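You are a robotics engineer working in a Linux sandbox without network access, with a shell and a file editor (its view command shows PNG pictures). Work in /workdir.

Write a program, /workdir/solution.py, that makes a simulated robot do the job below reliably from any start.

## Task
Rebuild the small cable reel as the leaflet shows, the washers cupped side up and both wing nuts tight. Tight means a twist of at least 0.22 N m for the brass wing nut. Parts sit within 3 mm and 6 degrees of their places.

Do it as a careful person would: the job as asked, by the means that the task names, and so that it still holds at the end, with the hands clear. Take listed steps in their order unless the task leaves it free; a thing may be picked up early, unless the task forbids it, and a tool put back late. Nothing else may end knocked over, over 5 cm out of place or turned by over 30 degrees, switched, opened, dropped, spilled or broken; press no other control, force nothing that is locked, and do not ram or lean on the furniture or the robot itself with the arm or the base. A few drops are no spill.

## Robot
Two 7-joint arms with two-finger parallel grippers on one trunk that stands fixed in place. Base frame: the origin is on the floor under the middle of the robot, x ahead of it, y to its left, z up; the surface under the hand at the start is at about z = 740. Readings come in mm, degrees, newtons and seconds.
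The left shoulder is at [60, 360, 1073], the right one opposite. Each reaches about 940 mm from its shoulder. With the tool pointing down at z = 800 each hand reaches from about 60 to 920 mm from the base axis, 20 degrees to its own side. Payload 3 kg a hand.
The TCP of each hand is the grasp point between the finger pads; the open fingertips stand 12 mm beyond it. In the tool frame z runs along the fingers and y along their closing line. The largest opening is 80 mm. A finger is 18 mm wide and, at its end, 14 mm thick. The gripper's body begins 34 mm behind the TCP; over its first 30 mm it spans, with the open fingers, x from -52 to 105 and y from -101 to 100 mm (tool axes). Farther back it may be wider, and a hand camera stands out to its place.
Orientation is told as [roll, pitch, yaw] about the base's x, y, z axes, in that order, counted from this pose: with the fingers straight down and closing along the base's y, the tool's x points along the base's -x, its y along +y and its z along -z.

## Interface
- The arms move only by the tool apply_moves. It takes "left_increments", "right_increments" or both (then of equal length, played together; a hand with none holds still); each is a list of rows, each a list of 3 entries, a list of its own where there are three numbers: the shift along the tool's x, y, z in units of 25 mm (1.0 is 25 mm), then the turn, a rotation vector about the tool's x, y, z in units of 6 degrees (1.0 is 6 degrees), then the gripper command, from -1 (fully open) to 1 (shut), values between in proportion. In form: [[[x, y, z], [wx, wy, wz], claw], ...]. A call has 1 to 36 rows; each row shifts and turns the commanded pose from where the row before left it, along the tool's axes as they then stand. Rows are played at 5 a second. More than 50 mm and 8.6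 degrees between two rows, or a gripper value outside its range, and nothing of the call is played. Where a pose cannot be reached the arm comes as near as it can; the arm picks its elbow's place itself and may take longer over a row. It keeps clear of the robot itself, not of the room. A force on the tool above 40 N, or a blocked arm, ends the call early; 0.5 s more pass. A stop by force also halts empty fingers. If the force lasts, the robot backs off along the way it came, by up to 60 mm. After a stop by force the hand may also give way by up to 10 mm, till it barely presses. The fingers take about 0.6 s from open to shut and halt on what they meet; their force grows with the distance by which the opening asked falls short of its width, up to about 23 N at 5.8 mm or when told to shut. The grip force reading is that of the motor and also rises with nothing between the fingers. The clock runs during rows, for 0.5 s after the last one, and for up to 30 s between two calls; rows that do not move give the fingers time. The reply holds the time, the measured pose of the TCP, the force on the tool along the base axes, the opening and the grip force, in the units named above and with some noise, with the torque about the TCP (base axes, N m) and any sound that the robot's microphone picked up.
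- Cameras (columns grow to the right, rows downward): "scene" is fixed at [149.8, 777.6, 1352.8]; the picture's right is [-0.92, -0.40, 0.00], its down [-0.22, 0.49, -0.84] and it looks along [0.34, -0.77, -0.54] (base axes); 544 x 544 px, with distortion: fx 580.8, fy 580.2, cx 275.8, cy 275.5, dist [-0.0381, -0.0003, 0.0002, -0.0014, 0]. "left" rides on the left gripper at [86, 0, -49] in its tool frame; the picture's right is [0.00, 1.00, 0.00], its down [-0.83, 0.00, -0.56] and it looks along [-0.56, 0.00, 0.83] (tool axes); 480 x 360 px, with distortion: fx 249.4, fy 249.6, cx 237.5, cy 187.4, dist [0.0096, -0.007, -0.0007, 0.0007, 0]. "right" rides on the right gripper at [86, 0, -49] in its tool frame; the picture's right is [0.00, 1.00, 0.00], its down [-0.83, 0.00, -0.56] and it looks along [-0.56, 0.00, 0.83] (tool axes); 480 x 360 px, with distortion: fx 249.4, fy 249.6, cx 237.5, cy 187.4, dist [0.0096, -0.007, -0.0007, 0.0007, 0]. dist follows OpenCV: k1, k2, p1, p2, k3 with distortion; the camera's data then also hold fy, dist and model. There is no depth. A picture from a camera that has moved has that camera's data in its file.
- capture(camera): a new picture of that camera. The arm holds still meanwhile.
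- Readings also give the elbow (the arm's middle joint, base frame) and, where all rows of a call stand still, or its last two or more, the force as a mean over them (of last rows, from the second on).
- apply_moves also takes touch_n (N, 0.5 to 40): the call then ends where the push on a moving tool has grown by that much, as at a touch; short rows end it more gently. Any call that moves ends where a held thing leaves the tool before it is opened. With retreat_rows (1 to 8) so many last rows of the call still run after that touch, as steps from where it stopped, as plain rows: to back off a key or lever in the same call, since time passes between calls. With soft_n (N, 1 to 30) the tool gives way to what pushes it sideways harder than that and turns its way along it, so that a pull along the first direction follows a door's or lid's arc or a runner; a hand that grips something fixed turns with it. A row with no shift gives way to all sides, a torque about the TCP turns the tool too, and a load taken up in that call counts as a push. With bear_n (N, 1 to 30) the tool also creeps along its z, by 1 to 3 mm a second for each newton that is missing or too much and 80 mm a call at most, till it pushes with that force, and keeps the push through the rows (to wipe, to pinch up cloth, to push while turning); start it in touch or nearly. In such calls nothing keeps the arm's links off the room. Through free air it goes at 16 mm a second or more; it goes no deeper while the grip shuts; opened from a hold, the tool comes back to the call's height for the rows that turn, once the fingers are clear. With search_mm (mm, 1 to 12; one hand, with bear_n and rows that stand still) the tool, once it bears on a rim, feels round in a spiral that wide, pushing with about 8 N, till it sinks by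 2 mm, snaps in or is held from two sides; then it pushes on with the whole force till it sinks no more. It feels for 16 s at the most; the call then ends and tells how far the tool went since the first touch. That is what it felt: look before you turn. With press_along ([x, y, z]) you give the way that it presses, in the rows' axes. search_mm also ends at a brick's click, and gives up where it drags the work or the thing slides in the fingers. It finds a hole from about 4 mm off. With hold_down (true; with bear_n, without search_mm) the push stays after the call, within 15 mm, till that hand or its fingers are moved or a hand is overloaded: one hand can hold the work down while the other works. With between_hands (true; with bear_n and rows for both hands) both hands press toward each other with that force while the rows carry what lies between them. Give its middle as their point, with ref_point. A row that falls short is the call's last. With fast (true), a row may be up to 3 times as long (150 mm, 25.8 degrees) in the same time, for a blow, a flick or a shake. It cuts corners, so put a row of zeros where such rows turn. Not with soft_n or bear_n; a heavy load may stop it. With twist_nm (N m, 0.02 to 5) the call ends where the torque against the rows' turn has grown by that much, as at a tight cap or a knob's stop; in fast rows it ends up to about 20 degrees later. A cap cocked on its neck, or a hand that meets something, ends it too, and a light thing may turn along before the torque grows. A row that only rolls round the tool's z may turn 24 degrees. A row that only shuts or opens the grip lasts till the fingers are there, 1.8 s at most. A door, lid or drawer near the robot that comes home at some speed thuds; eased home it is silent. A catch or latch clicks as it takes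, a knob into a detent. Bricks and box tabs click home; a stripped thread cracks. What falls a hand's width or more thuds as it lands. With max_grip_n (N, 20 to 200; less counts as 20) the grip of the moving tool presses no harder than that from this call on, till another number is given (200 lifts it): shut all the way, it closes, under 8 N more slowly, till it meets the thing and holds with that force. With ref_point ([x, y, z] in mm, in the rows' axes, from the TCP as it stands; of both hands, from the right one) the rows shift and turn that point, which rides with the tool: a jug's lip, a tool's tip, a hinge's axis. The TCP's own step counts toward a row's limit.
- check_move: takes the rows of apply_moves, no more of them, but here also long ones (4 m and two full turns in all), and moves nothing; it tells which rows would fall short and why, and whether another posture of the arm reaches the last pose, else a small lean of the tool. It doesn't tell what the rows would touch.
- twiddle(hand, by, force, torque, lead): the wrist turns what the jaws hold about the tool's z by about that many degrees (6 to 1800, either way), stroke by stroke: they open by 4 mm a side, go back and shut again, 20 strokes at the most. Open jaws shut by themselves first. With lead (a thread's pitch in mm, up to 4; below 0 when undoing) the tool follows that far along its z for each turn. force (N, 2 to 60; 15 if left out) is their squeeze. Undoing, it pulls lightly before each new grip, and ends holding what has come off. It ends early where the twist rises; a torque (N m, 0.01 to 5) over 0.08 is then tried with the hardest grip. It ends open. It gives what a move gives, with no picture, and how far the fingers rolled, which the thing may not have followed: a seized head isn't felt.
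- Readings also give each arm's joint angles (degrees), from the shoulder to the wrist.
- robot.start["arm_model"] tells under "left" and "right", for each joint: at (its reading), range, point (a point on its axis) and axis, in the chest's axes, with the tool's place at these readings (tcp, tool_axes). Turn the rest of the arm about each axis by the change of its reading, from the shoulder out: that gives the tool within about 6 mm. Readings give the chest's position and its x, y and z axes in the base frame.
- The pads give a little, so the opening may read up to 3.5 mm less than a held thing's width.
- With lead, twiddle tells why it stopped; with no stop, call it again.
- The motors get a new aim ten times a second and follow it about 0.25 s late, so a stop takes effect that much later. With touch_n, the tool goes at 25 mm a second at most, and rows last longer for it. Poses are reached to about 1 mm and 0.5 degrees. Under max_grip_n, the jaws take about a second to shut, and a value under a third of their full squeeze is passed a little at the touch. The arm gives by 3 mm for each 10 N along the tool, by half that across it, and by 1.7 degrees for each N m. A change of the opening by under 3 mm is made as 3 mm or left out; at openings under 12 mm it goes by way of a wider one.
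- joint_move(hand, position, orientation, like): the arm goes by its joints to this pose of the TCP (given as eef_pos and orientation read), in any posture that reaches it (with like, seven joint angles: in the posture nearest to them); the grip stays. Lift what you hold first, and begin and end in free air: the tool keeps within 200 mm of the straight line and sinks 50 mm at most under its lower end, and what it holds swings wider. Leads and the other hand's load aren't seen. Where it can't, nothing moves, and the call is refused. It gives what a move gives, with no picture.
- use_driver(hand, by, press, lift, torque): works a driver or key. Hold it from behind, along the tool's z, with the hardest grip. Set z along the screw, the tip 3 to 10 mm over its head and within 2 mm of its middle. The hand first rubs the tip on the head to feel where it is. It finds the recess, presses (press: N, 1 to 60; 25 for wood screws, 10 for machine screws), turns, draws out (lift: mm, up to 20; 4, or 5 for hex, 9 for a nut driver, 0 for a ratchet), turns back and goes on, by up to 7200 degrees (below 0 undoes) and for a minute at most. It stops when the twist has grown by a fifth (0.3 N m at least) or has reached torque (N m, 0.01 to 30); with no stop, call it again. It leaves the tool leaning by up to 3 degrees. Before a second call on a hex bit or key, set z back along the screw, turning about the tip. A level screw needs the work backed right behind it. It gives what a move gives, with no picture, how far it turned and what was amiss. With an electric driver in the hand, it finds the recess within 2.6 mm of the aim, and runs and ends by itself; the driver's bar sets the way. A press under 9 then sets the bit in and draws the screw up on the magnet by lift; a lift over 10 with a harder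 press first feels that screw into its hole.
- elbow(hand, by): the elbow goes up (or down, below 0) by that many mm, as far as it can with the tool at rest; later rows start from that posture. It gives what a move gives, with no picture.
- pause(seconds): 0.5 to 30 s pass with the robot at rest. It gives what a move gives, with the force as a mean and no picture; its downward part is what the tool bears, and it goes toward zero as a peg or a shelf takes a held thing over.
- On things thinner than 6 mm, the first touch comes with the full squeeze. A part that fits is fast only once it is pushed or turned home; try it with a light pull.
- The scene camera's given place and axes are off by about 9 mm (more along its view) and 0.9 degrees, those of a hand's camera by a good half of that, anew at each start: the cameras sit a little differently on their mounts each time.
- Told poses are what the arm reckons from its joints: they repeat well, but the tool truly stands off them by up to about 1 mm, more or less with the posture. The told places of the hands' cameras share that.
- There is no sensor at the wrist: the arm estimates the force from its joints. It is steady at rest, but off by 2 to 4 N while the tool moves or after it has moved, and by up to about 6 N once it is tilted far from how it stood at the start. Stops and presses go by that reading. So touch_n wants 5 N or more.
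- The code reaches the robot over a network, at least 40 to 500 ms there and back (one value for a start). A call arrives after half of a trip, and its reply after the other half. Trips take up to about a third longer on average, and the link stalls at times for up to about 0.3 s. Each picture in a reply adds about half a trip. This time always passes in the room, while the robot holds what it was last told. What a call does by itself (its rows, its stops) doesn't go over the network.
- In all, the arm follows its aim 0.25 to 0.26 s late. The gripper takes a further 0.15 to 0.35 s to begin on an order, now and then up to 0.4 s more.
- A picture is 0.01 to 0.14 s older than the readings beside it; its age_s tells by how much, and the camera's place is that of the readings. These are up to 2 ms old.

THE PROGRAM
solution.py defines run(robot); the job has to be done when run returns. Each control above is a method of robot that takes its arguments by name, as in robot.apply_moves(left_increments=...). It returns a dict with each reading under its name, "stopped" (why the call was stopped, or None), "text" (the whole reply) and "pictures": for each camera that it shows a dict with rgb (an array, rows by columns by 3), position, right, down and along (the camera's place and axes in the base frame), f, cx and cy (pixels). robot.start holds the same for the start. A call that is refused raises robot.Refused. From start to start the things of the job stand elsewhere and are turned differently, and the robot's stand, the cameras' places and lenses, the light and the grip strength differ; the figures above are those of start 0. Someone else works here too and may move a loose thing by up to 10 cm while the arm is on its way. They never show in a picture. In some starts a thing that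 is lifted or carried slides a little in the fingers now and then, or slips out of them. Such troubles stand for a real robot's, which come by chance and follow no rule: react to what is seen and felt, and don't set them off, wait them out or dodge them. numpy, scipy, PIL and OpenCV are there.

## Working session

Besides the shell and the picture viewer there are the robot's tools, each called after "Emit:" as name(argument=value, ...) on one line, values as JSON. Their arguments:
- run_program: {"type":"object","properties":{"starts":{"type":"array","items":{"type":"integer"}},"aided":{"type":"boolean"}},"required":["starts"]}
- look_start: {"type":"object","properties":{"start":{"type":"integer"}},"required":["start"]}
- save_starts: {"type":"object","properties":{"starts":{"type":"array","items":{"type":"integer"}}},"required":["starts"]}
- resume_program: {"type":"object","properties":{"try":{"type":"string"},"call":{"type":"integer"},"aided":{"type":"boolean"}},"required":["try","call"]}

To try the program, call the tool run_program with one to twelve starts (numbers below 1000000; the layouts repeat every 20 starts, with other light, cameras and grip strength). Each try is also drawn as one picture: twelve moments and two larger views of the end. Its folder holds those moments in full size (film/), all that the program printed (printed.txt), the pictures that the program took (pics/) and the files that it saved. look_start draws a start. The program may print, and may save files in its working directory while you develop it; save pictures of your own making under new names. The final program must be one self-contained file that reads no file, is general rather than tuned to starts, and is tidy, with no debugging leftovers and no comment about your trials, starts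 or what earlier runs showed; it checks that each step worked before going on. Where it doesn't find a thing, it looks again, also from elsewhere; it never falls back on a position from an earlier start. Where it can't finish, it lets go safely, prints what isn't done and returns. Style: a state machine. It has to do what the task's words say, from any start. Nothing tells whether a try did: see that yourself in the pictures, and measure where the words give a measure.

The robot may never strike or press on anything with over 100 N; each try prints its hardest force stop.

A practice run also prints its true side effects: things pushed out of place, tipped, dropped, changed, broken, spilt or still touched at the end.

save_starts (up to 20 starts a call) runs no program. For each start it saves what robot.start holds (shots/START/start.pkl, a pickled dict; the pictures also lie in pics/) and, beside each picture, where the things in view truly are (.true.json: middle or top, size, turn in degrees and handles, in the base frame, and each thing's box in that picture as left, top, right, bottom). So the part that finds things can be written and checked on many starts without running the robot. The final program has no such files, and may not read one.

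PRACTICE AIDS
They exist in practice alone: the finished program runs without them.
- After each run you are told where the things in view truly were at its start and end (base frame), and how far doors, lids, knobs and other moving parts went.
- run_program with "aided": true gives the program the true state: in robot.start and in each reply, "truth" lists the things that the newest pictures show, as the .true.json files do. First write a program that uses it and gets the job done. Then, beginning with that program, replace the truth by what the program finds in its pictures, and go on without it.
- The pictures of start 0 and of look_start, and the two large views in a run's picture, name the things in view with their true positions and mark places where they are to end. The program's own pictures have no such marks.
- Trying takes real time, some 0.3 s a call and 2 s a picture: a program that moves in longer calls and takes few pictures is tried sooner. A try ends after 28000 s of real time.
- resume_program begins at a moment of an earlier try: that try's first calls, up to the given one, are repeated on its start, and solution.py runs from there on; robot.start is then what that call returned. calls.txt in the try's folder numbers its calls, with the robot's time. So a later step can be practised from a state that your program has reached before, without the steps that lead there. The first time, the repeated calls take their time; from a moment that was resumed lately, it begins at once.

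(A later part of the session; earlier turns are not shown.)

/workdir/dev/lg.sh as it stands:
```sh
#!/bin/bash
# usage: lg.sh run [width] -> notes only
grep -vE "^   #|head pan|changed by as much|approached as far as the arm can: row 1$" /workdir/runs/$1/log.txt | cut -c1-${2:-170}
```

Emit:
run_program(starts=[61,63,65,66,67,69,70,71,74,78], aided=true)

```text
start 61: the program ran to its end; ended at 939 s after 425 calls; force stops 0; side effects: none; picture: runs/052_start61/film.png
truly, at the start (base frame, mm): bolted reel flange middle [568.0, 22.0, 803.0], turned -95.0 degrees; reel stave middle [477.0, 373.0, 801.0], turned 12.0 degrees; reel stave middle [491.0, 307.0, 801.0], turned 12.0 degrees; reel stave middle [505.0, 240.0, 801.0], turned 12.0 degrees; reel stave middle [594.0, 398.0, 801.0], turned 12.0 degrees; reel stave middle [608.0, 332.0, 801.0], turned 12.0 degrees; reel stave middle [622.0, 265.0, 801.0], turned 12.0 degrees; loose reel flange middle [598.0, -234.0, 790.0], turned -82.0 degrees; cupped washer middle [432.0, -174.0, 761.0], turned -82.0 degrees; cupped washer middle [439.0, -225.0, 761.0], turned -82.0 degrees; brass wing nut middle [463.0, -297.0, 757.0], turned -34.0 degrees; brass wing nut middle [525.0, -340.0, 757.0], turned 143.0 degrees; stave board middle [549.0, 319.0, 750.0], turned -78.0 degrees; flange board middle [554.0, -240.0, 762.0], turned -82.0 degrees; leaflet middle [854.0, -38.0, 873.0], turned -91.0 degrees
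truly, at the end (base frame, mm): bolted reel flange middle [568.0, 23.0, 803.0], turned -95.0 degrees; reel stave middle [563.0, -35.0, 797.0], turned -95.0 degrees; reel stave middle [515.0, -2.0, 797.0], turned 25.0 degrees; reel stave middle [572.0, 80.0, 797.0], turned -95.0 degrees; reel stave middle [620.0, 48.0, 797.0], turned -154.0 degrees; reel stave middle [615.0, -11.0, 797.0], turned 146.0 degrees; reel stave middle [520.0, 56.0, 797.0], turned -35.0 degrees; loose reel flange middle [598.0, -234.0, 790.0], turned -82.0 degrees; cupped washer middle [432.0, -174.0, 761.0], turned -82.0 degrees; cupped washer middle [439.0, -225.0, 761.0], turned -82.0 degrees; brass wing nut middle [463.0, -297.0, 757.0], turned -34.0 degrees; brass wing nut middle [525.0, -340.0, 757.0], turned 143.0 degrees; flange board middle [554.0, -240.0, 762.0], turned -82.0 degrees; leaflet middle [854.0, -38.0, 873.0], turned -91.0 degrees; stave board middle [549.0, 321.0, 750.0], turned -78.0 degrees
TROUBLE set_stave 75 the left hand did not get through: injected slip
TROUBLE set_stave 119 the left hand did not get through: injected slip
TROUBLE set_stave 145 the left hand did not get through: stopped in row 4 (left hand): the held thing 
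TROUBLE set_stave 270 the left hand did not get through: stopped in row 11 (left hand): the held thing
END take_top

start 63: the program ran to its end; ended at 1389 s after 481 calls; force stops 0; side effects: none; picture: runs/052_start63/film.png
truly, at the start (base frame, mm): bolted reel flange middle [615.0, 16.0, 803.0], turned -177.0 degrees; reel stave middle [580.0, 351.0, 801.0], turned 13.0 degrees; reel stave middle [596.0, 285.0, 801.0], turned 13.0 degrees; reel stave middle [612.0, 219.0, 801.0], turned 13.0 degrees; reel stave middle [697.0, 379.0, 801.0], turned 13.0 degrees; reel stave middle [713.0, 313.0, 801.0], turned 13.0 degrees; reel stave middle [729.0, 247.0, 801.0], turned 13.0 degrees; loose reel flange middle [679.0, -261.0, 790.0], turned -90.0 degrees; cupped washer middle [522.0, -180.0, 761.0], turned -90.0 degrees; cupped washer middle [522.0, -232.0, 761.0], turned -90.0 degrees; brass wing nut middle [522.0, -288.0, 762.0], turned 0.0 degrees; brass wing nut middle [651.0, -377.0, 748.0], turned 158.0 degrees; stave board middle [654.0, 299.0, 750.0], turned -77.0 degrees; flange board middle [634.0, -261.0, 762.0], turned -90.0 degrees
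truly, at the end (base frame, mm): bolted reel flange middle [613.0, 16.0, 803.0], turned -177.0 degrees; reel stave middle [582.0, 65.0, 797.0], turned -57.0 degrees; reel stave middle [556.0, 243.0, 755.0], turned -138.0 degrees; reel stave middle [555.0, 13.0, 797.0], turned 3.0 degrees; reel stave middle [676.0, 17.0, 808.0], turned -177.0 degrees; reel stave middle [665.0, 18.0, 797.0], turned -177.0 degrees; loose reel flange middle [679.0, -261.0, 790.0], turned -90.0 degrees; cupped washer middle [522.0, -180.0, 761.0], turned -90.0 degrees; cupped washer middle [522.0, -232.0, 761.0], turned -90.0 degrees; brass wing nut middle [522.0, -288.0, 762.0], turned 0.0 degrees; brass wing nut middle [651.0, -377.0, 748.0], turned 158.0 degrees; flange board middle [634.0, -261.0, 762.0], turned -90.0 degrees; stave board middle [654.0, 299.0, 750.0], turned -77.0 degrees
TROUBLE set_stave 30 the left hand did not get through: injected slip
TROUBLE set_stave 102 the left hand did not get through: injected slip
TROUBLE set_stave 224 the part does not slip into its place
TROUBLE take_stave 321 the left hand did not get through: stopped in row 4 (left hand): the held thing 
TROUBLE set_stave 330 the left hand did not get through: stopped in row 4 (left hand): the held thing 
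TROUBLE rack_stave 359 the left hand did not get through: stopped in row 10 (left hand): the held thing
TROUBLE find_stave 390 a stave is missing
TROUBLE find_stave 415 a stave is missing
TROUBLE find_stave 440 a stave is missing
TROUBLE fetch_stave 470 the fingers are 0 mm apart, not 46 mm
END check_staves
Not done: 3 stave(s) to set, 1 top flange to put on, 2 washer(s) to lay, 2 wing nut(s) to tighten, 1 last check to pass

start 65: the program ran to its end; ended at 635 s after 295 calls; force stops 0; side effects: none; picture: runs/052_start65/film.png
truly, at the start (base frame, mm): bolted reel flange middle [429.0, -28.0, 803.0], turned -24.0 degrees; reel stave middle [415.0, 357.0, 801.0], turned -7.0 degrees; reel stave middle [407.0, 289.0, 801.0], turned -7.0 degrees; reel stave middle [399.0, 222.0, 801.0], turned -7.0 degrees; reel stave middle [534.0, 343.0, 801.0], turned -7.0 degrees; reel stave middle [526.0, 276.0, 801.0], turned -7.0 degrees; reel stave middle [518.0, 208.0, 801.0], turned -7.0 degrees; loose reel flange middle [482.0, -335.0, 790.0], turned -104.0 degrees; cupped washer middle [348.0, -218.0, 761.0], turned -104.0 degrees; cupped washer middle [336.0, -269.0, 761.0], turned -104.0 degrees; brass wing nut middle [369.0, -395.0, 757.0], turned -129.0 degrees; brass wing nut middle [360.0, -326.0, 757.0], turned -180.0 degrees; leaflet middle [745.0, -95.0, 873.0], turned -93.0 degrees; stave board middle [467.0, 282.0, 750.0], turned -97.0 degrees; flange board middle [438.0, -324.0, 762.0], turned -104.0 degrees
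truly, at the end (base frame, mm): bolted reel flange middle [428.0, -28.0, 803.0], turned -25.0 degrees; reel stave middle [423.0, 30.0, 797.0], turned -84.0 degrees; reel stave middle [434.0, -86.0, 797.0], turned 96.0 degrees; reel stave middle [381.0, -61.0, 797.0], turned 35.0 degrees; reel stave middle [375.0, -4.0, 797.0], turned -25.0 degrees; reel stave middle [476.0, 5.0, 797.0], turned -145.0 degrees; reel stave middle [482.0, -52.0, 797.0], turned 156.0 degrees; loose reel flange middle [482.0, -335.0, 790.0], turned -104.0 degrees; cupped washer middle [348.0, -218.0, 761.0], turned -104.0 degrees; cupped washer middle [336.0, -269.0, 761.0], turned -104.0 degrees; brass wing nut middle [360.0, -326.0, 757.0], turned -180.0 degrees; flange board middle [438.0, -324.0, 762.0], turned -104.0 degrees; leaflet middle [745.0, -95.0, 873.0], turned -93.0 degrees; stave board middle [467.0, 282.0, 750.0], turned -97.0 degrees
TROUBLE set_stave 27 the left hand did not get through: injected slip
solution.py:1205: RuntimeWarning: invalid value encountered in divide
  edges = (self.layers[layers[:, which], pixels[..., 1], pixels[..., 0]] * weights).sum(1) / weights.sum(1)
TROUBLE set_stave 95 the left hand did not get through: injected slip
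END take_top

start 66: the program ran to its end; ended at 598 s after 297 calls; force stops 0; side effects: none; picture: runs/052_start66/film.png
truly, at the start (base frame, mm): bolted reel flange middle [463.0, -34.0, 803.0], turned 68.0 degrees; reel stave middle [453.0, 315.0, 801.0], turned -2.0 degrees; reel stave middle [451.0, 247.0, 801.0], turned -2.0 degrees; reel stave middle [448.0, 179.0, 801.0], turned -2.0 degrees; reel stave middle [573.0, 312.0, 801.0], turned -2.0 degrees; reel stave middle [570.0, 244.0, 801.0], turned -2.0 degrees; reel stave middle [568.0, 176.0, 801.0], turned -2.0 degrees; loose reel flange middle [527.0, -310.0, 790.0], turned -90.0 degrees; cupped washer middle [370.0, -228.0, 761.0], turned -90.0 degrees; cupped washer middle [370.0, -280.0, 761.0], turned -90.0 degrees; brass wing nut middle [370.0, -336.0, 762.0], turned 0.0 degrees; stave board middle [511.0, 246.0, 750.0], turned -92.0 degrees; flange board middle [482.0, -310.0, 762.0], turned -90.0 degrees; leaflet middle [788.0, 3.0, 873.0], turned -89.0 degrees
truly, at the end (base frame, mm): 
TROUBLE set_stave 27 the left hand did not get through: injected slip
TROUBLE set_stave 54 the left hand did not get through: injected slip
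END take_top

start 67: the program ran to its end; ended at 494 s after 270 calls; force stops 0; side effects: none; picture: runs/052_start67/film.png
truly, at the start (base frame, mm): bolted reel flange middle [465.0, 35.0, 803.0], turned -150.0 degrees; reel stave middle [397.0, 408.0, 801.0], turned -11.0 degrees; reel stave middle [384.0, 341.0, 801.0], turned -11.0 degrees; reel stave middle [372.0, 274.0, 801.0], turned -11.0 degrees; reel stave middle [515.0, 385.0, 801.0], turned -11.0 degrees; reel stave middle [502.0, 318.0, 801.0], turned -11.0 degrees; reel stave middle [490.0, 252.0, 801.0], turned -11.0 degrees; loose reel flange middle [511.0, -265.0, 790.0], turned -91.0 degrees; cupped washer middle [355.0, -181.0, 761.0], turned -91.0 degrees; cupped washer middle [354.0, -233.0, 761.0], turned -91.0 degrees; brass wing nut middle [364.0, -324.0, 757.0], turned -45.0 degrees; brass wing nut middle [418.0, -354.0, 757.0], turned -20.0 degrees; stave board middle [443.0, 330.0, 750.0], turned -101.0 degrees; flange board middle [466.0, -265.0, 762.0], turned -91.0 degrees; leaflet middle [744.0, 85.0, 873.0], turned -91.0 degrees
truly, at the end (base frame, mm): bolted reel flange middle [465.0, 36.0, 803.0], turned -150.0 degrees; reel stave middle [464.0, -22.0, 797.0], turned -90.0 degrees; reel stave middle [415.0, 65.0, 797.0], turned -30.0 degrees; reel stave middle [465.0, 94.0, 797.0], turned -90.0 degrees; reel stave middle [414.0, 7.0, 797.0], turned 30.0 degrees; reel stave middle [516.0, 7.0, 797.0], turned 150.0 degrees; reel stave middle [515.0, 65.0, 797.0], turned -150.0 degrees; loose reel flange middle [511.0, -265.0, 790.0], turned -91.0 degrees; cupped washer middle [355.0, -181.0, 761.0], turned -91.0 degrees; cupped washer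 middle [354.0, -233.0, 761.0], turned -91.0 degrees; brass wing nut middle [364.0, -324.0, 757.0], turned -45.0 degrees; brass wing nut middle [418.0, -354.0, 757.0], turned -20.0 degrees; flange board middle [466.0, -265.0, 762.0], turned -91.0 degrees; leaflet middle [744.0, 85.0, 873.0], turned -91.0 degrees; stave board middle [443.0, 330.0, 750.0], turned -101.0 degrees
TROUBLE set_stave 61 the left hand did not get through: injected slip
TROUBLE set_stave 88 the left hand did not get through: injected slip
END take_top

start 69: the program ran to its end; ended at 610 s after 301 calls; force stops 0; side effects: none; picture: runs/052_start69/film.png
truly, at the start (base frame, mm): bolted reel flange middle [430.0, 15.0, 803.0], turned 177.0 degrees; reel stave middle [385.0, 395.0, 801.0], turned -7.0 degrees; reel stave middle [376.0, 327.0, 801.0], turned -7.0 degrees; reel stave middle [368.0, 260.0, 801.0], turned -7.0 degrees; reel stave middle [504.0, 380.0, 801.0], turned -7.0 degrees; reel stave middle [496.0, 313.0, 801.0], turned -7.0 degrees; reel stave middle [487.0, 245.0, 801.0], turned -7.0 degrees; loose reel flange middle [469.0, -263.0, 790.0], turned -79.0 degrees; cupped washer middle [300.0, -212.0, 761.0], turned -79.0 degrees; cupped washer middle [309.0, -263.0, 761.0], turned -79.0 degrees; brass wing nut middle [331.0, -352.0, 757.0], turned -70.0 degrees; brass wing nut middle [394.0, -373.0, 757.0], turned -55.0 degrees; stave board middle [436.0, 320.0, 750.0], turned -97.0 degrees; flange board middle [425.0, -272.0, 762.0], turned -79.0 degrees; leaflet middle [738.0, 150.0, 873.0], turned -95.0 degrees
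truly, at the end (base frame, mm): bolted reel flange middle [429.0, 16.0, 803.0], turned 176.0 degrees; reel stave middle [455.0, -35.0, 797.0], turned -64.0 degrees; reel stave middle [371.0, 20.0, 797.0], turned -4.0 degrees; reel stave middle [461.0, 65.0, 797.0], turned -124.0 degrees; reel stave middle [397.0, -32.0, 797.0], turned -123.0 degrees; reel stave middle [403.0, 68.0, 797.0], turned -64.0 degrees; reel stave middle [487.0, 13.0, 797.0], turned 176.0 degrees; loose reel flange middle [469.0, -263.0, 790.0], turned -79.0 degrees; cupped washer middle [300.0, -212.0, 761.0], turned -79.0 degrees; cupped washer middle [309.0, -263.0, 761.0], turned -79.0 degrees; brass wing nut middle [331.0, -352.0, 757.0], turned -70.0 degrees; brass wing nut middle [394.0, -373.0, 757.0], turned -55.0 degrees; flange board middle [425.0, -272.0, 762.0], turned -79.0 degrees; stave board middle [436.0, 320.0, 750.0], turned -97.0 degrees; leaflet middle [738.0, 150.0, 873.0], turned -95.0 degrees
TROUBLE set_stave 109 the left hand did not get through: injected slip
solution.py:1205: RuntimeWarning: invalid value encountered in divide
  edges = (self.layers[layers[:, which], pixels[..., 1], pixels[..., 0]] * weights).sum(1) / weights.sum(1)
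TROUBLE set_stave 217 the left hand did not get through: injected slip
END take_top

start 70: the program ran to its end; ended at 1384 s after 494 calls; force stops 0; side effects: none; picture: runs/052_start70/film.png
truly, at the start (base frame, mm): bolted reel flange middle [745.0, 25.0, 803.0], turned -67.0 degrees; reel stave middle [659.0, 376.0, 801.0], turned 14.0 degrees; reel stave middle [676.0, 310.0, 801.0], turned 14.0 degrees; reel stave middle [692.0, 244.0, 801.0], turned 14.0 degrees; reel stave middle [776.0, 405.0, 801.0], turned 14.0 degrees; reel stave middle [792.0, 339.0, 801.0], turned 14.0 degrees; reel stave middle [808.0, 273.0, 801.0], turned 14.0 degrees; loose reel flange middle [777.0, -260.0, 790.0], turned -90.0 degrees; cupped washer middle [620.0, -178.0, 761.0], turned -90.0 degrees; cupped washer middle [620.0, -230.0, 761.0], turned -90.0 degrees; brass wing nut middle [711.0, -376.0, 748.0], turned -149.0 degrees; brass wing nut middle [654.0, -353.0, 757.0], turned 107.0 degrees; flange board middle [732.0, -260.0, 762.0], turned -90.0 degrees
truly, at the end (base frame, mm): bolted reel flange middle [745.0, 25.0, 803.0], turned -67.0 degrees; reel stave middle [802.0, 18.0, 797.0], turned 173.0 degrees; reel stave middle [718.0, 1.0, 763.0], turned -50.0 degrees; reel stave middle [867.0, -51.0, 754.0], turned 14.0 degrees; reel stave middle [780.0, 72.0, 797.0], turned -128.0 degrees; reel stave middle [767.0, -28.0, 797.0], turned -67.0 degrees; reel stave middle [858.0, 184.0, 746.0], turned -57.0 degrees; loose reel flange middle [777.0, -260.0, 790.0], turned -90.0 degrees; cupped washer middle [620.0, -178.0, 761.0], turned -90.0 degrees; cupped washer middle [620.0, -230.0, 761.0], turned -90.0 degrees; brass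 wing nut middle [711.0, -376.0, 748.0], turned -149.0 degrees; brass wing nut middle [654.0, -353.0, 757.0], turned 107.0 degrees; flange board middle [732.0, -260.0, 762.0], turned -90.0 degrees; stave board middle [734.0, 324.0, 750.0], turned -76.0 degrees
TROUBLE set_stave 29 the left hand did not get through: stopped in row 14 (left hand): the held thing
TROUBLE find_stave 73 the left hand did not get through: out of reach
TROUBLE find_stave 117 the left hand did not get through: out of reach
TROUBLE find_stave 161 the left hand did not get through: out of reach
TROUBLE find_stave 205 the left hand did not get through: out of reach
TROUBLE find_stave 249 the left hand did not get through: out of reach
TROUBLE set_stave 306 the left hand did not get through: injected slip
TROUBLE set_stave 333 the left hand did not get through: injected slip
TROUBLE set_stave 377 the left hand did not get through: stopped in row 9 (left hand): the held thing 
TROUBLE fetch_stave 483 the left hand did not get through: out of reach
END check_staves
Not done: 3 stave(s) to set, 1 top flange to put on, 2 washer(s) to lay, 2 wing nut(s) to tighten, 1 last check to pass

start 71: the program ran to its end; ended at 793 s after 348 calls; force stops 0; side effects: none; picture: runs/052_start71/film.png
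truly, at the start (base frame, mm): bolted reel flange middle [506.0, 104.0, 803.0], turned 116.0 degrees; reel stave middle [426.0, 449.0, 801.0], turned -2.0 degrees; reel stave middle [424.0, 381.0, 801.0], turned -2.0 degrees; reel stave middle [421.0, 313.0, 801.0], turned -2.0 degrees; reel stave middle [546.0, 444.0, 801.0], turned -2.0 degrees; reel stave middle [543.0, 376.0, 801.0], turned -2.0 degrees; reel stave middle [541.0, 308.0, 801.0], turned -2.0 degrees; loose reel flange middle [547.0, -195.0, 790.0], turned -91.0 degrees; cupped washer middle [392.0, -110.0, 761.0], turned -91.0 degrees; cupped washer middle [391.0, -162.0, 761.0], turned -91.0 degrees; brass wing nut middle [468.0, -285.0, 757.0], turned 73.0 degrees; stave board middle [483.0, 379.0, 750.0], turned -92.0 degrees; flange board middle [502.0, -194.0, 762.0], turned -91.0 degrees; leaflet middle [804.0, 115.0, 873.0], turned -97.0 degrees
truly, at the end (base frame, mm): bolted reel flange middle [525.0, 141.0, 803.0], turned 109.0 degrees; reel stave middle [426.0, 449.0, 801.0], turned -2.0 degrees; reel stave middle [457.0, 163.0, 763.0], turned -27.0 degrees; reel stave middle [581.0, 131.0, 797.0], turned 169.0 degrees; reel stave middle [546.0, 444.0, 801.0], turned -2.0 degrees; reel stave middle [563.0, 185.0, 797.0], turned -131.0 degrees; reel stave middle [544.0, 87.0, 797.0], turned -71.0 degrees; loose reel flange middle [547.0, -195.0, 790.0], turned -91.0 degrees; cupped washer middle [392.0, -110.0, 761.0], turned -91.0 degrees; cupped washer middle [391.0, -162.0, 761.0], turned -91.0 degrees; brass wing nut middle [468.0, -285.0, 757.0], turned 73.0 degrees; brass wing nut middle [397.0, -250.0, 757.0], turned -20.0 degrees; stave board middle [483.0, 379.0, 750.0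], turned -92.0 degrees; flange board middle [502.0, -194.0, 762.0], turned -91.0 degrees; leaflet middle [804.0, 115.0, 873.0], turned -97.0 degrees
TROUBLE set_stave 61 the left hand did not get through: injected slip
TROUBLE rack_stave 88 the left hand did not get through: stopped in row 10 (left hand): the held thing
TROUBLE set_stave 119 the left hand did not get through: injected slip
END fetch_stave
Not done: 3 stave(s) to set, 1 top flange to put on, 2 washer(s) to lay, 2 wing nut(s) to tighten, 1 last check to pass

start 74: the program ran to its end; ended at 810 s after 359 calls; force stops 0; side effects: none; picture: runs/052_start74/film.png
truly, at the start (base frame, mm): bolted reel flange middle [620.0, -7.0, 803.0], turned -171.0 degrees; reel stave middle [560.0, 320.0, 801.0], turned 2.0 degrees; reel stave middle [563.0, 252.0, 801.0], turned 2.0 degrees; reel stave middle [566.0, 184.0, 801.0], turned 2.0 degrees; reel stave middle [680.0, 324.0, 801.0], turned 2.0 degrees; reel stave middle [683.0, 256.0, 801.0], turned 2.0 degrees; reel stave middle [686.0, 188.0, 801.0], turned 2.0 degrees; loose reel flange middle [670.0, -259.0, 790.0], turned -90.0 degrees; cupped washer middle [513.0, -178.0, 761.0], turned -90.0 degrees; cupped washer middle [513.0, -230.0, 761.0], turned -90.0 degrees; brass wing nut middle [560.0, -293.0, 757.0], turned -76.0 degrees; brass wing nut middle [513.0, -340.0, 762.0], turned 0.0 degrees; flange board middle [625.0, -259.0, 762.0], turned -90.0 degrees; stave board middle [623.0, 254.0, 750.0], turned -88.0 degrees
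truly, at the end (base frame, mm): bolted reel flange middle [619.0, -7.0, 803.0], turned -171.0 degrees; reel stave middle [582.0, 38.0, 797.0], turned -51.0 degrees; reel stave middle [677.0, 2.0, 797.0], turned -170.0 degrees; reel stave middle [655.0, -52.0, 797.0], turned -51.0 degrees; reel stave middle [561.0, -16.0, 797.0], turned 9.0 degrees; reel stave middle [640.0, 47.0, 797.0], turned -111.0 degrees; reel stave middle [599.0, -61.0, 797.0], turned 69.0 degrees; loose reel flange middle [670.0, -259.0, 790.0], turned -90.0 degrees; cupped washer middle [513.0, -178.0, 761.0], turned -90.0 degrees; cupped washer middle [513.0, -230.0, 761.0], turned -90.0 degrees; brass wing nut middle [560.0, -293.0, 757.0], turned -76.0 degrees; brass wing nut middle [513.0, -340.0, 762.0], turned 0.0 degrees; flange board middle [625.0, -259.0, 762.0], turned -90.0 degrees; stave board middle [622.0, 255.0, 750.0], turned -88.0 degrees; leaflet middle [949.0, -117.0, 873.0], turned -80.0 degrees
TROUBLE set_stave 28 the left hand did not get through: injected slip
solution.py:1205: RuntimeWarning: invalid value encountered in divide
  edges = (self.layers[layers[:, which], pixels[..., 1], pixels[..., 0]] * weights).sum(1) / weights.sum(1)
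TROUBLE set_stave 55 the left hand did not get through: injected slip
TROUBLE fetch_stave 302 the left hand did not get through: stopped in row 5 (left hand): the held thing 
END take_top

start 78: the program ran to its end; ended at 441 s after 213 calls; force stops 0; side effects: none; picture: runs/052_start78/film.png
truly, at the start (base frame, mm): bolted reel flange middle [483.0, -88.0, 803.0], turned 31.0 degrees; reel stave middle [359.0, 265.0, 801.0], turned 3.0 degrees; reel stave middle [363.0, 197.0, 801.0], turned 3.0 degrees; reel stave middle [366.0, 129.0, 801.0], turned 3.0 degrees; reel stave middle [479.0, 271.0, 801.0], turned 3.0 degrees; reel stave middle [482.0, 203.0, 801.0], turned 3.0 degrees; reel stave middle [486.0, 136.0, 801.0], turned 3.0 degrees; loose reel flange middle [476.0, -367.0, 790.0], turned -94.0 degrees; cupped washer middle [325.0, -274.0, 761.0], turned -94.0 degrees; cupped washer middle [321.0, -326.0, 761.0], turned -94.0 degrees; brass wing nut middle [339.0, -437.0, 757.0], turned 30.0 degrees; leaflet middle [756.0, 10.0, 873.0], turned -96.0 degrees; flange board middle [431.0, -364.0, 762.0], turned -94.0 degrees; stave board middle [422.0, 200.0, 750.0], turned -87.0 degrees
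truly, at the end (base frame, mm): bolted reel flange middle [483.0, -88.0, 803.0], turned 31.0 degrees; reel stave middle [534.0, -116.0, 797.0], turned 151.0 degrees; reel stave middle [433.0, -118.0, 797.0], turned 31.0 degrees; reel stave middle [481.0, -29.0, 797.0], turned -89.0 degrees; reel stave middle [485.0, -145.0, 797.0], turned -89.0 degrees; reel stave middle [432.0, -60.0, 797.0], turned -29.0 degrees; reel stave middle [533.0, -57.0, 797.0], turned -148.0 degrees; loose reel flange middle [476.0, -367.0, 790.0], turned -94.0 degrees; cupped washer middle [325.0, -274.0, 761.0], turned -94.0 degrees; cupped washer middle [321.0, -326.0, 761.0], turned -94.0 degrees; brass wing nut middle [439.0, -481.0, 748.0], turned -166.0 degrees; brass wing nut middle [339.0, -437.0, 757.0], turned 30.0 degrees; flange board middle [431.0, -364.0, 762.0], turned -94.0 degrees; leaflet middle [756.0, 10.0, 873.0], turned -96.0 degrees; stave board middle [422.0, 201.0, 750.0], turned -87.0 degrees
TROUBLE set_stave 46 the left hand did not get through: injected slip
TROUBLE set_stave 121 the left hand did not get through: injected slip
END take_top
```

```bash
cd /workdir; sed -n '/#29 /,/#74 /p' runs/052_start70/log.txt | grep -v capture | cut -c1-175 | sed 's/T\[[^]]*\] //; s/ e\[[^]]*\]//' | head -80
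```

```text
   #29 t63.0 apply l n15 p[767.4,-28.0,991.5] o[0.0,-15.2,-67.4] F[-0.8,-0.2,0.5] g0.0/23.4 j[19,48,13,62,0,59,-41] 
      >> stopped in row 14 (left hand): the held thing left the tool; the commanded pose is now the measured one
TROUBLE set_stave the left hand did not get through: stopped in row 14 (left hand): the held thing left the tool; the commanded pose is now the measured one
STATE check_staves after call 29
   #30 t64.3 apply l n3 p[767.4,-27.5,991.4] o[-0.1,-15.3,-67.2] F[-0.7,-0.3,0.4] g0.0/23.6 j[19,48,13,62,0,59,-41] 
   #31 t65.6 apply l n1 p[767.5,-27.5,991.4] o[-0.1,-15.3,-67.2] F[-0.7,-0.3,0.4] g14.0/0.0 j[19,48,13,62,0,59,-41] 
   #32 t66.7 apply l n2 p[767.5,-27.5,991.4] o[-0.1,-15.3,-67.2] F[-0.7,-0.3,0.3] g14.0/0.1 j[19,48,13,62,0,59,-41] 
   #33 t71.0 apply l n18 p[717.9,28.8,1001.4] o[-0.2,30.2,173.9] F[-0.5,-0.7,0.6] g79.9/0.1 j[10,28,18,101,-39,29,-130] 
   NEW 34 reel stave [866. -50. 754.] 15.0 90
  reel located (array([-0.15,  0.42,  0.32]), 0.05596317712053178)
  filled []
STATE find_rack after call 34
   #35 t78.0 apply l n27 p[668.3,324.9,1057.2] o[0.2,14.3,0.2] F[-1.8,-2.7,-1.7] g79.9/0.0 j[8,20,-5,91,2,83,2] 
  board [733.51 324.64 749.56] 13.81 0.91
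rack [733.51 324.64 749.56] 13.81 [1, 2, 3, 4, 5] []
STATE find_stave after call 36
   #37 t84.3 apply l n24 p[742.1,176.2,1082.9] o[0.2,26.1,-175.0] F[-1.1,-0.9,1.3] g79.9/0.0 j[0,17,18,103,-23,38,-144] 
   #39 t87.9 apply l n13 p[748.1,275.9,1067.2] o[0.2,9.0,-95.2] F[-1.4,-1.7,0.6] g79.9/0.0 j[4,27,7,82,-13,72,-81] 
   #41 t91.4 apply l n13 p[639.1,184.4,1067.9] o[0.1,9.2,-5.4] F[-1.9,-2.0,0.1] g79.9/0.0 j[15,16,1,97,1,77,11] 
  fallen? [612.47 133.98 740.5 ] 90.84 0.64 0.18
   #43 t106.2 apply l n32 p[591.3,134.6,905.8] o[-0.1,26.2,177.9] F[-0.6,-0.5,1.8] g79.9/0.0 j[20,15,0,134,-49,10,-116] 
   #45 t109.8 apply l n13 p[618.6,161.7,904.9] o[-0.1,9.0,-102.2] F[-0.8,-2.2,1.2] g79.9/0.0 j[21,21,0,116,-13,45,-72] 
   #47 t113.8 apply l n15 p[584.8,140.2,904.7] o[-0.1,9.4,-12.1] F[-0.9,-2.1,0.2] g79.9/0.0 j[30,21,-8,115,6,54,6] 
  fallen [612.8  133.42 742.98] 89.41 0.48 -12.59
  fallen? [657.46 147.55 752.37] 88.98 0.56 0.21
   #49 t119.9 apply l n24 p[636.5,147.7,918.0] o[0.1,26.0,-179.4] F[-0.7,-0.3,-0.5] g79.9/0.1 j[13,18,5,127,-42,14,-123] 
   #51 t123.3 apply l n12 p[662.2,175.5,916.6] o[-0.3,9.0,-99.4] F[-3.3,-2.4,-0.7] g79.9/0.0 j[19,25,0,107,-12,50,-73] 
   #53 t126.9 apply l n13 p[629.0,151.9,916.9] o[-0.1,9.3,-9.4] F[-1.0,-1.6,-0.6] g79.9/0.0 j[29,25,-10,106,7,58,6] 
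  fallen [655.65 146.77 748.67] 87.46 0.44 -7.87
  fallen? [863.77 -46.63 769.69] 71.59 0.44 0.22
  fallen? [656.28 166.62 789.67] 22.15 0.43 0.19
   #55 t144.9 apply l n20 p[733.3,416.0,1082.2] o[0.2,26.2,-155.0] F[-2.6,-1.2,-0.6] g79.9/0.1 j[0,11,-4,111,-15,34,-148] 
   #57 t148.5 apply l n13 p[704.8,511.7,1066.4] o[-0.5,9.2,-75.1] F[-0.8,-1.7,1.1] g79.9/0.0 j[0,22,-13,91,-5,69,-85] 
   #59 t152.1 apply l n13 p[633.3,388.9,1067.3] o[-0.1,9.4,14.8] F[0.4,-0.9,-0.6] g79.9/0.1 j[15,11,-20,104,5,75,8] 
  fallen? [653.58 138.41 745.03] 97.66 0.5 0.2
  fallen? [681.88 449.38 744.3 ] 92.25 0.45 0.18
  fallen? [697.82 228.22 810.17] 26.78 0.61 0.19
   #61 t180.7 apply l n28 p[677.7,224.9,976.0] o[0.3,25.9,-171.3] F[-0.4,0.1,0.1] g79.9/0.0 j[17,13,-6,125,-23,19,-139] 
   #63 t184.0 apply l n12 p[699.1,256.7,974.8] o[-0.4,9.0,-91.7] F[-1.5,-2.5,0.8] g79.9/0.1 j[21,24,-12,101,-5,58,-78] 
   #65 t187.6 apply l n13 p[669.4,228.5,974.8] o[-0.4,9.6,-1.5] F[-2.0,-0.5,0.2] g79.9/0.0 j[30,25,-22,99,12,68,3] 
  fallen [694.57 230.78 803.84] 24.39 0.28 -6.09
  fallen? [732.71 235.6  808.15] 26.89 0.54 0.14
   #67 t194.0 apply l n25 p[752.5,-63.8,1083.8] o[0.1,25.9,168.7] F[-0.4,0.3,1.2] g79.9/0.0 j[26,38,10,70,-20,50,-149] 
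   #69 t197.7 apply l n14 p[757.6,48.5,1063.7] o[5.7,8.1,-110.6] F[-2.0,-1.4,0.4] g79.9/0.0 j[27,40,-1,63,-8,73,-83] 
   #71 t201.5 apply l n14 p[655.9,-25.9,1068.5] o[0.0,9.4,-21.5] F[-0.7,-1.0,-0.8] g79.9/0.0 j[39,40,-12,59,9,91,8] 
  fallen? [869.51 -47.09 761.66] 92.9 0.52 0.24
   #73 t209.6 apply l n27 p[679.1,-25.5,1067.4] o[0.3,12.5,-45.7] F[-1.8,-2.0,0.1] g79.9/0.0 j[35,58,-8,26,4,108,-15] 
      >> left hand out of reach, approached as far as the arm can: row 4 (row 4: the arm is stretched; short by 7.0 mm and 6.0 degrees)
TROUBLE find_stave the left hand did not get through: out of reach
STATE check_staves after call 73
   #74 t211.0 apply l n3 p[678.8,-25.6,1067.9] o[0.3,12.5,-45.7] F[-1.6,-1.9,-0.3] g79.9/0.1 j[35,58,-8,26,4,108,-15] 
```

```bash
cd /workdir; dev/lg.sh 052_start71 135 | sed -n '/TROUBLE set_stave/,$p' | grep -v "held seen\|base seen\|off \[\|short\|placed seen\|stave seen\|board \[\|reel located\|every row\|fallen?" | sed 's/the left hand did not get through: //' | head -90
```

```text
TROUBLE set_stave injected slip
STATE check_staves after call 61
   NEW 66 reel stave [543. 298. 812.] -43.0 0
  filled [0, 1]
STATE find_rack after call 66
rack [483.66 377.14 749.41] -2.34 [1, 2, 5] [0, 1]
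STATE find_stave after call 68
  fallen [543.16 296.9  811.82] 0.33 0.87 0.37
STATE fetch_stave after call 80
  fetch -7.73 [543.   297.05 848.82] [ -0.    -0.33 -42.7 ] 46.0 [540.84 306.75 838.41] [ 0.    0.   -2.34]
  down [ 0.2   0.35 -0.72]
STATE rack_stave after call 86
      >> heard: thud
      >> stopped in row 10 (left hand): the held thing left the tool; the commanded pose is now the measured one
TROUBLE rack_stave stopped in row 10 (left hand): the held thing left the tool; the commanded pose i
STATE check_staves after call 88
  filled [0, 1]
STATE find_rack after call 93
rack [483.78 377.81 749.41] -2.33 [1, 2, 3, 5] [0, 1]
STATE take_stave after call 95
STATE set_stave after call 101
   NEW 111 reel stave [539. 151. 797.] -124.0 0
STATE take_stave after call 111
STATE set_stave after call 117
      >> heard: thud
TROUBLE set_stave injected slip
STATE check_staves after call 119
   NEW 124 reel stave [434. 119. 763.] -16.0 90
  filled [0, 1, 2]
STATE find_rack after call 124
rack [483.7  377.85 749.65] -2.31 [2, 5] [0, 1, 2]
STATE find_stave after call 126
  fallen [434.11 118.29 763.62] 89.91 0.72 -0.82
STATE fetch_stave after call 139
STATE drag_stave after call 139
  drag [ 28.47 106.25   0.  ] [434.11 118.29 781.62] -55.03
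STATE check_staves after call 144
   NEW 149 bolted reel flange [513. 120. 803.] 113.0 0
   NEW 149 reel stave [441. 138. 763.] -21.0 90
   NEW 149 reel stave [570. 113. 797.] 173.0 0
   NEW 149 reel stave [548. 166. 797.] -127.0 0
   NEW 149 reel stave [535.  67. 797.] -67.0 0
  filled [0, 1, 2]
STATE find_rack after call 149
rack [483.63 378.24 749.65] -2.28 [2, 5] [0, 1, 2]
STATE find_stave after call 151
  fallen [441.84 137.82 763.94] 89.74 0.71 -0.45
STATE fetch_stave after call 164
STATE drag_stave after call 164
  drag [ 28.47 106.25   0.  ] [441.84 137.82 781.94] -54.71
STATE check_staves after call 169
   NEW 174 reel stave [445. 144. 763.] -23.0 90
   NEW 174 reel stave [553. 170. 797.] -129.0 0
  filled [0, 1, 2]
STATE find_rack after call 174
rack [483.48 378.19 749.65] -2.3 [2, 5] [0, 1, 2]
STATE find_stave after call 176
  fallen [445.67 143.71 763.39] 89.49 0.71 -1.19
STATE fetch_stave after call 189
STATE drag_stave after call 189
  drag [-77.78  77.78   0.  ] [445.67 143.71 781.39] -55.26
STATE check_staves after call 194
  filled [0, 1, 2]
STATE find_rack after call 199
rack [483.8  377.83 749.65] -2.28 [2, 5] [0, 1, 2]
STATE find_stave after call 201
  fallen [447.17 143.66 763.18] 90.07 0.68 -0.91
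STATE fetch_stave after call 213
STATE drag_stave after call 213
  drag [ 28.47 106.25   0.  ] [447.17 143.66 781.18] -55.48
STATE check_staves after call 218
  filled [0, 1, 2]
STATE find_rack after call 223
rack [483.64 378.04 749.65] -2.29 [2, 5] [0, 1, 2]
STATE find_stave after call 225
  fallen [449.02 146.36 763.51] 90.0 0.69 -0.35
STATE fetch_stave after call 238
STATE drag_stave after call 238
  drag [ 28.47 106.25   0.  ] [449.02 146.36 781.51] -55.14
STATE check_staves after call 243
   NEW 248 bolted reel flange [522. 136. 803.] 110.0 0
   NEW 248 reel stave [453. 157. 763.] -25.0 90
   NEW 248 reel stave [579. 127. 797.] 170.0 0
   NEW 248 reel stave [560. 181. 797.] -130.0 0
   NEW 248 reel stave [542.  82. 797.] -70.0 0
  filled [0, 1, 2]
STATE find_rack after call 248
rack [483.51 377.79 749.65] -2.3 [2, 5] [0, 1, 2]
STATE find_stave after call 250
  fallen [453.12 156.26 763.08] 90.26 0.71 -0.85
```

```bash
cd /workdir; cat dev/vm.py; sed -n '/STATE drag_stave after call 139/,/#145/p' runs/052_start71/log.txt | cut -c1-150; python3 dev/vm.py m.png 3 0.9 runs/052_start71/v13[468].pkl
```

```text
import sys,cv2,numpy as np,pickle
# usage: vm.py out cols scale v-files...   (pictures turned by 180 degrees)
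out,cols,sc=sys.argv[1],int(sys.argv[2]),float(sys.argv[3])
ims=[]
for f in sys.argv[4:]:
    b=None
    if ':' in f: f,b=f.split(':')
    d=pickle.load(open(f,'rb')); im=d['pic']['rgb'][...,::-1]
    if d['side']!='scene': im=im[::-1,::-1]
    if b: x0,y0,x1,y1=map(int,b.split(',')); im=im[y0:y1,x0:x1]
    im=cv2.resize(im,None,fx=sc,fy=sc,interpolation=cv2.INTER_CUBIC if sc>1 else cv2.INTER_AREA)
    cv2.putText(im,'/'.join(f.split('/')[-2:])[:-4],(3,12),0,0.45,(0,0,255),1)
    ims.append(im)
h=max(i.shape[0] for i in ims);w=max(i.shape[1] for i in ims)
ims=[cv2.copyMakeBorder(i,0,h-i.shape[0],0,w-i.shape[1],0) for i in ims]
while len(ims)%cols: ims.append(ims[0]*0)
cv2.imwrite(out,np.vstack([np.hstack(ims[i:i+cols]) for i in range(0,len(ims),cols)]))
STATE drag_stave after call 139
  drag [ 28.47 106.25   0.  ] [434.11 118.29 781.62] -55.03
   #140 t294.4 apply l n15 p[434.1,118.9,846.2] o[0.4,0.1,-77.8] F[0.2,-1.1,-0.4] T[0.22,-0.01,-0.18] g0.0/28.4 j[7,10,24,148,-11,24,-37] e[182,311,13
   #141 t296.5 apply l n25 p[435.0,118.7,832.0] o[0.5,0.1,-77.8] F[-1.2,-0.7,0.0] T[0.09,-0.2,-0.12] g0.0/28.6 j[8,12,22,148,-14,22,-35] e[195,309,136
      >> stopped in row 7 (left hand): the force on the tool changed by as much as was asked; the commanded pose now lies on the row's line, as far al
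   #142 t297.6 apply l n21 p[435.3,118.6,832.0] o[0.5,0.0,-77.7] F[-1.1,-0.8,0.5] T[0.07,-0.18,-0.07] g0.0/28.3 j[8,12,23,148,-14,21,-35] e[196,309,13
      >> stopped in row 2 (left hand): the force on the tool changed by as much as was asked; the commanded pose now lies on the row's line, as far al
   #143 t299.0 apply l n3 p[435.4,119.0,832.0] o[0.4,0.3,-78.0] F[-3.4,-0.5,7.2] T[0.13,-0.54,0.03] g0.0/29.2 j[8,12,23,147,-14,22,-35] e[196,309,1366
   #144 t304.3 apply l n23 p[464.1,226.2,828.4] o[-0.6,0.4,-78.1] F[0.3,-1.3,0.2] T[0.13,0.01,-0.07] g0.0/28.6 j[-3,10,20,151,-10,21,-52] e[194,340,13
STATE check_staves after call 144
   #145 t305.6 apply l n3 p[464.1,226.0,828.5] o[-0.5,0.4,-78.1] F[0.3,-1.4,0.2] T[0.14,0.02,-0.06] g0.0/28.9 j[-3,10,20,151,-10,21,-52] e[194,340,137Traceback (most recent call last):
  File "/workdir/dev/vm.py", line 8, in <module>
    d=pickle.load(open(f,'rb')); im=d['pic']['rgb'][...,::-1]
                  ~~~~^^^^^^^^
FileNotFoundError: [Errno 2] No such file or directory: 'runs/052_start71/v13[468].pkl'
```

View /workdir/m.png

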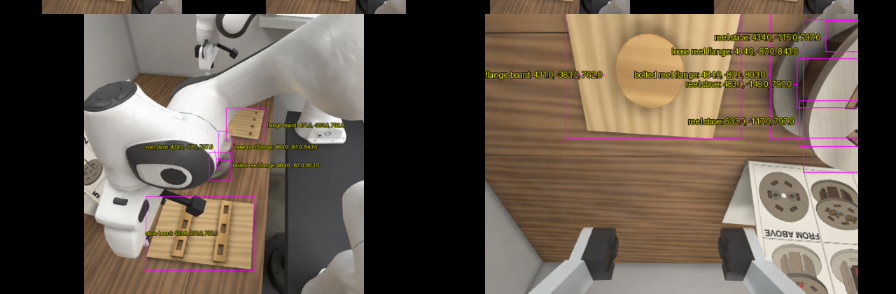

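```bash
cd /workdir; python3 dev/vm.py m.png 3 0.9 $(ls runs/052_start71/v13[3-9].pkl)
```

```text
(no output)
```

View /workdir/m.png

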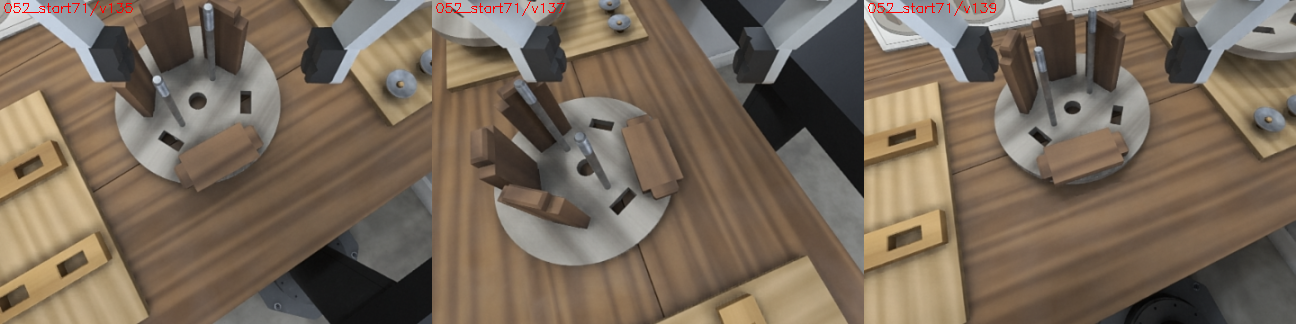

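```bash
cd /workdir; dev/lg.sh 052_start63 135 | sed -n '/TROUBLE set_stave/,$p' | grep -v "held seen\|base seen\|off \[\|short\|placed seen\|stave seen\|board \[\|reel located\|every row\|fallen?\|STATE find_rack\|STATE check_st\|>> stopped" | sed 's/the left hand did not get through: //' | head -100
```

```text
TROUBLE set_stave injected slip
   NEW 35 reel stave [594. 291. 804.] 13.0 8
   NEW 35 reel stave [603. 231. 803.] 17.0 33
  filled []
rack [654.54 298.81 748.84] 13.46 [2, 3, 4, 5] []
STATE find_stave after call 37
  fallen [802.95 274.88 793.24] 22.17 0.24 -5.45
STATE take_stave after call 61
STATE set_stave after call 67
   NEW 94 reel stave [668.  17. 807.] -177.0 12
STATE take_stave after call 94
STATE set_stave after call 100
      >> heard: thud
TROUBLE set_stave injected slip
   NEW 107 reel stave [693. 187. 758.] -121.0 75
  filled []
rack [654.43 298.71 748.36] 13.48 [2, 5] []
STATE find_stave after call 109
  fallen [693.49 186.94 757.63] 73.97 0.65 -2.15
STATE fetch_stave after call 133
  fetch 11.11 [709.87 213.09 773.45] [  -0.91  -25.96 -121.24] 46.0 [618.45 220.16 834.38] [-0.   48.   13.48]
  down [ 0.43 -0.19 -0.05]
STATE rack_stave after call 139
   NEW 142 reel stave [560. 229. 761.] -167.0 94
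rack [654.51 298.96 748.36] 13.49 [0, 1, 2, 5] []
STATE find_stave after call 149
  fallen [559.98 229.09 760.33] 92.19 0.71 -1.48
STATE fetch_stave after call 161
STATE take_stave after call 161
STATE set_stave after call 167
   NEW 171 reel stave [666.  19. 798.] -177.0 9
TROUBLE set_stave the part does not slip into its place
STATE set_stave after call 228
   NEW 283 reel stave [676.  17. 808.] -177.0 9
STATE take_stave after call 283
STATE set_stave after call 289
   NEW 299 reel stave [639.  68. 797.] -117.0 0
STATE take_stave after call 299
STATE set_stave after call 305
   NEW 315 reel stave [582.  65. 797.] -57.0 0
STATE take_stave after call 315
TROUBLE take_stave stopped in row 4 (left hand): the held thing left the tool; the commanded pose is
STATE set_stave after call 325
TROUBLE set_stave stopped in row 4 (left hand): the held thing left the tool; the commanded pose is 
   NEW 335 reel stave [555.  13. 797.] 3.0 0
  filled [1, 2, 3]
rack [654.38 298.89 748.69] 13.49 [] [1, 2, 3]
STATE find_stave after call 337
  fallen [560.01 229.64 760.64] 93.34 0.71 -0.51
STATE fetch_stave after call 349
  fetch 18.71 [577.03 201.7  771.49] [ 11.86  26.11 -49.8 ] 46.0 [589.02 353.14 833.94] [  -0.    -60.   -166.51]
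  down [ 0.87 -0.1   0.01]
STATE rack_stave after call 357
      >> heard: thud
TROUBLE rack_stave stopped in row 10 (left hand): the held thing left the tool; the commanded pose i
   NEW 364 reel stave [567. 245. 761.] -167.0 90
  filled [1, 2, 3]
rack [654.23 298.76 748.69] 13.46 [] [1, 2, 3]
STATE find_stave after call 366
  fallen [668.98  18.   806.57] 1.47 0.38 -0.47
TROUBLE find_stave a stave is missing
  filled [1, 2, 3]
rack [654.06 298.84 748.69] 13.48 [] [1, 2, 3]
STATE find_stave after call 397
TROUBLE find_stave a stave is missing
  filled [1, 2, 3]
rack [654.42 298.62 748.69] 13.5 [] [1, 2, 3]
STATE find_stave after call 422
TROUBLE find_stave a stave is missing
  filled [1, 2, 3]
rack [654.12 298.63 748.69] 13.47 [] [1, 2, 3]
STATE find_stave after call 447
  fallen [567.77 245.35 761.5 ] 88.15 0.56 -7.1
STATE fetch_stave after call 465
  fetch 16.03 [568.22 245.01 774.99] [ -1.54   1.85 -77.47] 46.0 [582.96 338.14 780.19] [ -0.     0.   -76.53]
  down [-0.32 -0.61  0.01]
TROUBLE fetch_stave the fingers are 0 mm apart, not 46 mm
   NEW 471 reel stave [556. 243. 755.] -138.0 90
```

```bash
cd /workdir; sed -n '/STATE take_stave after call 61/,/STATE take_stave after call 94/p' runs/052_start63/log.txt | grep -v ">> stopped" | cut -c1-120 | sed 's/T\[[^]]*\] //; s/ j\[.*//' ; python3 dev/vm.py m.png 4 0.8 runs/052_start63/v0{37,63,69,94}.pkl
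```

```text
STATE take_stave after call 61
   #62 t209.3 apply l n13 p[723.8,245.0,891.2] o[-0.4,0.0,13.8] F[0.5,-1.4,0.7] g55.0/0.0
   #63 capture left
  stave seen [-1.1   0.05 -0.3 ] 0.02 0.81
   #64 t211.5 apply l n5 p[725.3,245.1,866.2] o[0.1,0.1,13.3] F[-0.1,-1.7,1.8] g55.0/0.0
   #65 t213.5 apply l n6 p[725.1,246.0,840.4] o[0.1,0.1,13.3] F[0.2,-2.1,1.4] g55.0/0.0
   #66 t215.4 apply l n1 p[725.1,245.8,840.6] o[0.1,0.1,13.6] F[-0.1,-2.1,1.3] g45.4/29.2
   #67 t217.0 apply l n4 p[725.0,245.4,856.7] o[0.1,0.1,13.6] F[1.0,-1.6,-0.1] g45.4/28.7
STATE set_stave after call 67
   #68 t223.4 apply l n28 p[678.4,18.8,976.4] o[0.7,0.3,-176.4] F[2.1,-1.9,-1.3] g45.4/29.3
   #69 capture left
  base seen [ 0.08 -0.27 -0.26] 0.08 1.0
  held seen [ 0.36  0.04 -0.01] [-0.02 -0.03  0.01] 0.82
   #70 t226.3 apply l n8 p[678.6,17.9,865.9] o[0.6,0.1,-176.8] F[0.4,-1.6,0.2] g45.4/29.1
   #71 capture left
  base seen [-0.64  0.11 -0.23] -0.06 0.97
  held seen [-0.25  0.   -0.7 ] [0.02 0.12 0.01] 0.77
   #72 t228.4 apply l n4 p[677.6,17.4,859.0] o[0.6,0.1,-176.8] F[0.0,-0.9,0.6] g45.4/28.9
   #73 t229.8 apply l n3 p[677.9,19.0,855.2] o[0.0,0.4,-176.8] F[1.5,-1.9,-0.5] g45.4/29.6
   #74 t232.8 apply l n15 p[678.6,18.5,847.3] o[0.0,0.4,-176.8] F[0.4,-1.7,3.8] g45.4/29.0
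   #75 t235.3 apply l n10 p[678.7,18.4,846.9] o[0.1,-0.2,-176.8] F[0.4,-0.6,3.6] g45.4/28.1
  off [ 1.25 -0.45 13.77]
   #76 t236.7 apply l n3 p[677.5,19.0,853.3] o[0.1,-0.1,-176.8] F[1.9,-1.0,-0.6] g45.4/29.2
   #77 t238.1 apply l n3 p[679.1,18.8,854.8] o[0.0,0.2,-177.1] F[0.5,-0.6,-0.9] g45.4/28.5
   #78 t241.5 apply l n15 p[679.0,18.5,846.6] o[0.1,0.6,-177.0] F[0.2,-1.4,4.4] g45.4/28.7
   #79 t243.6 apply l n9 p[678.9,18.3,846.3] o[0.2,0.4,-177.0] F[0.4,-0.3,5.7] g45.4/29.1
  off [ 1.45 -0.55 13.17]
   #80 t245.0 apply l n3 p[677.8,19.0,853.2] o[0.4,-0.1,-177.0] F[2.9,-1.7,-0.2] g45.4/28.4
   #81 t246.3 apply l n3 p[677.5,19.6,855.2] o[-0.2,0.3,-177.0] F[0.9,-2.0,-0.7] g45.4/28.7
   #82 t249.7 apply l n15 p[678.8,19.2,846.1] o[0.3,0.4,-176.5] F[-0.3,-1.7,3.2] g45.4/29.3
   #83 t251.8 apply l n9 p[678.1,19.0,845.7] o[0.2,0.5,-177.0] F[-1.3,-2.1,5.5] g45.4/29.0
  off [ 0.65  0.15 12.57]
   #84 t253.2 apply l n3 p[677.9,20.1,853.1] o[0.4,0.0,-177.0] F[-0.8,-1.2,1.2] g45.4/29.3
   #85 t254.6 apply l n3 p[676.4,18.7,855.5] o[-0.2,0.3,-177.0] F[-0.4,-1.7,-0.7] g45.4/28.7
   #86 t257.9 apply l n15 p[677.6,18.3,845.5] o[0.1,0.4,-176.8] F[0.4,0.7,6.0] g45.4/29.5
   #87 t260.2 apply l n9 p[677.5,18.0,845.3] o[0.1,0.4,-176.7] F[0.7,-0.5,6.9] g45.4/29.0
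  off [ 0.05 -0.85 12.17]
   #88 t261.6 apply l n3 p[676.1,18.5,853.1] o[0.3,-0.1,-176.7] F[2.1,-2.0,-0.4] g45.4/28.9
   #89 t263.0 apply l n3 p[678.0,18.4,855.7] o[-0.1,0.1,-177.0] F[1.5,-2.1,0.2] g45.4/28.8
   #90 t266.5 apply l n16 p[677.9,17.9,845.3] o[-0.1,0.3,-177.0] F[-1.6,-0.8,3.9] g45.4/29.3
   #91 t268.9 apply l n9 p[678.2,17.8,845.1] o[0.1,0.7,-176.9] F[-1.8,-0.8,5.2] g45.4/29.2
  off [ 0.75 -1.05 11.97]
  short 7.97
   #92 t270.7 apply l n1 p[678.1,17.8,845.0] o[0.1,0.8,-176.9] F[-0.6,-1.9,0.2] g54.5/0.1
   #93 t272.5 apply l n5 p[677.3,18.6,903.5] o[0.3,0.3,-176.9] F[0.9,-1.7,0.9] g54.5/0.0
   #94 capture left
   NEW 94 reel stave [668.  17. 807.] -177.0 12
  placed seen [-1.13 -1.81  2.19] [-1.69 -1.41 -0.45] 0.56
STATE take_stave after call 94
```

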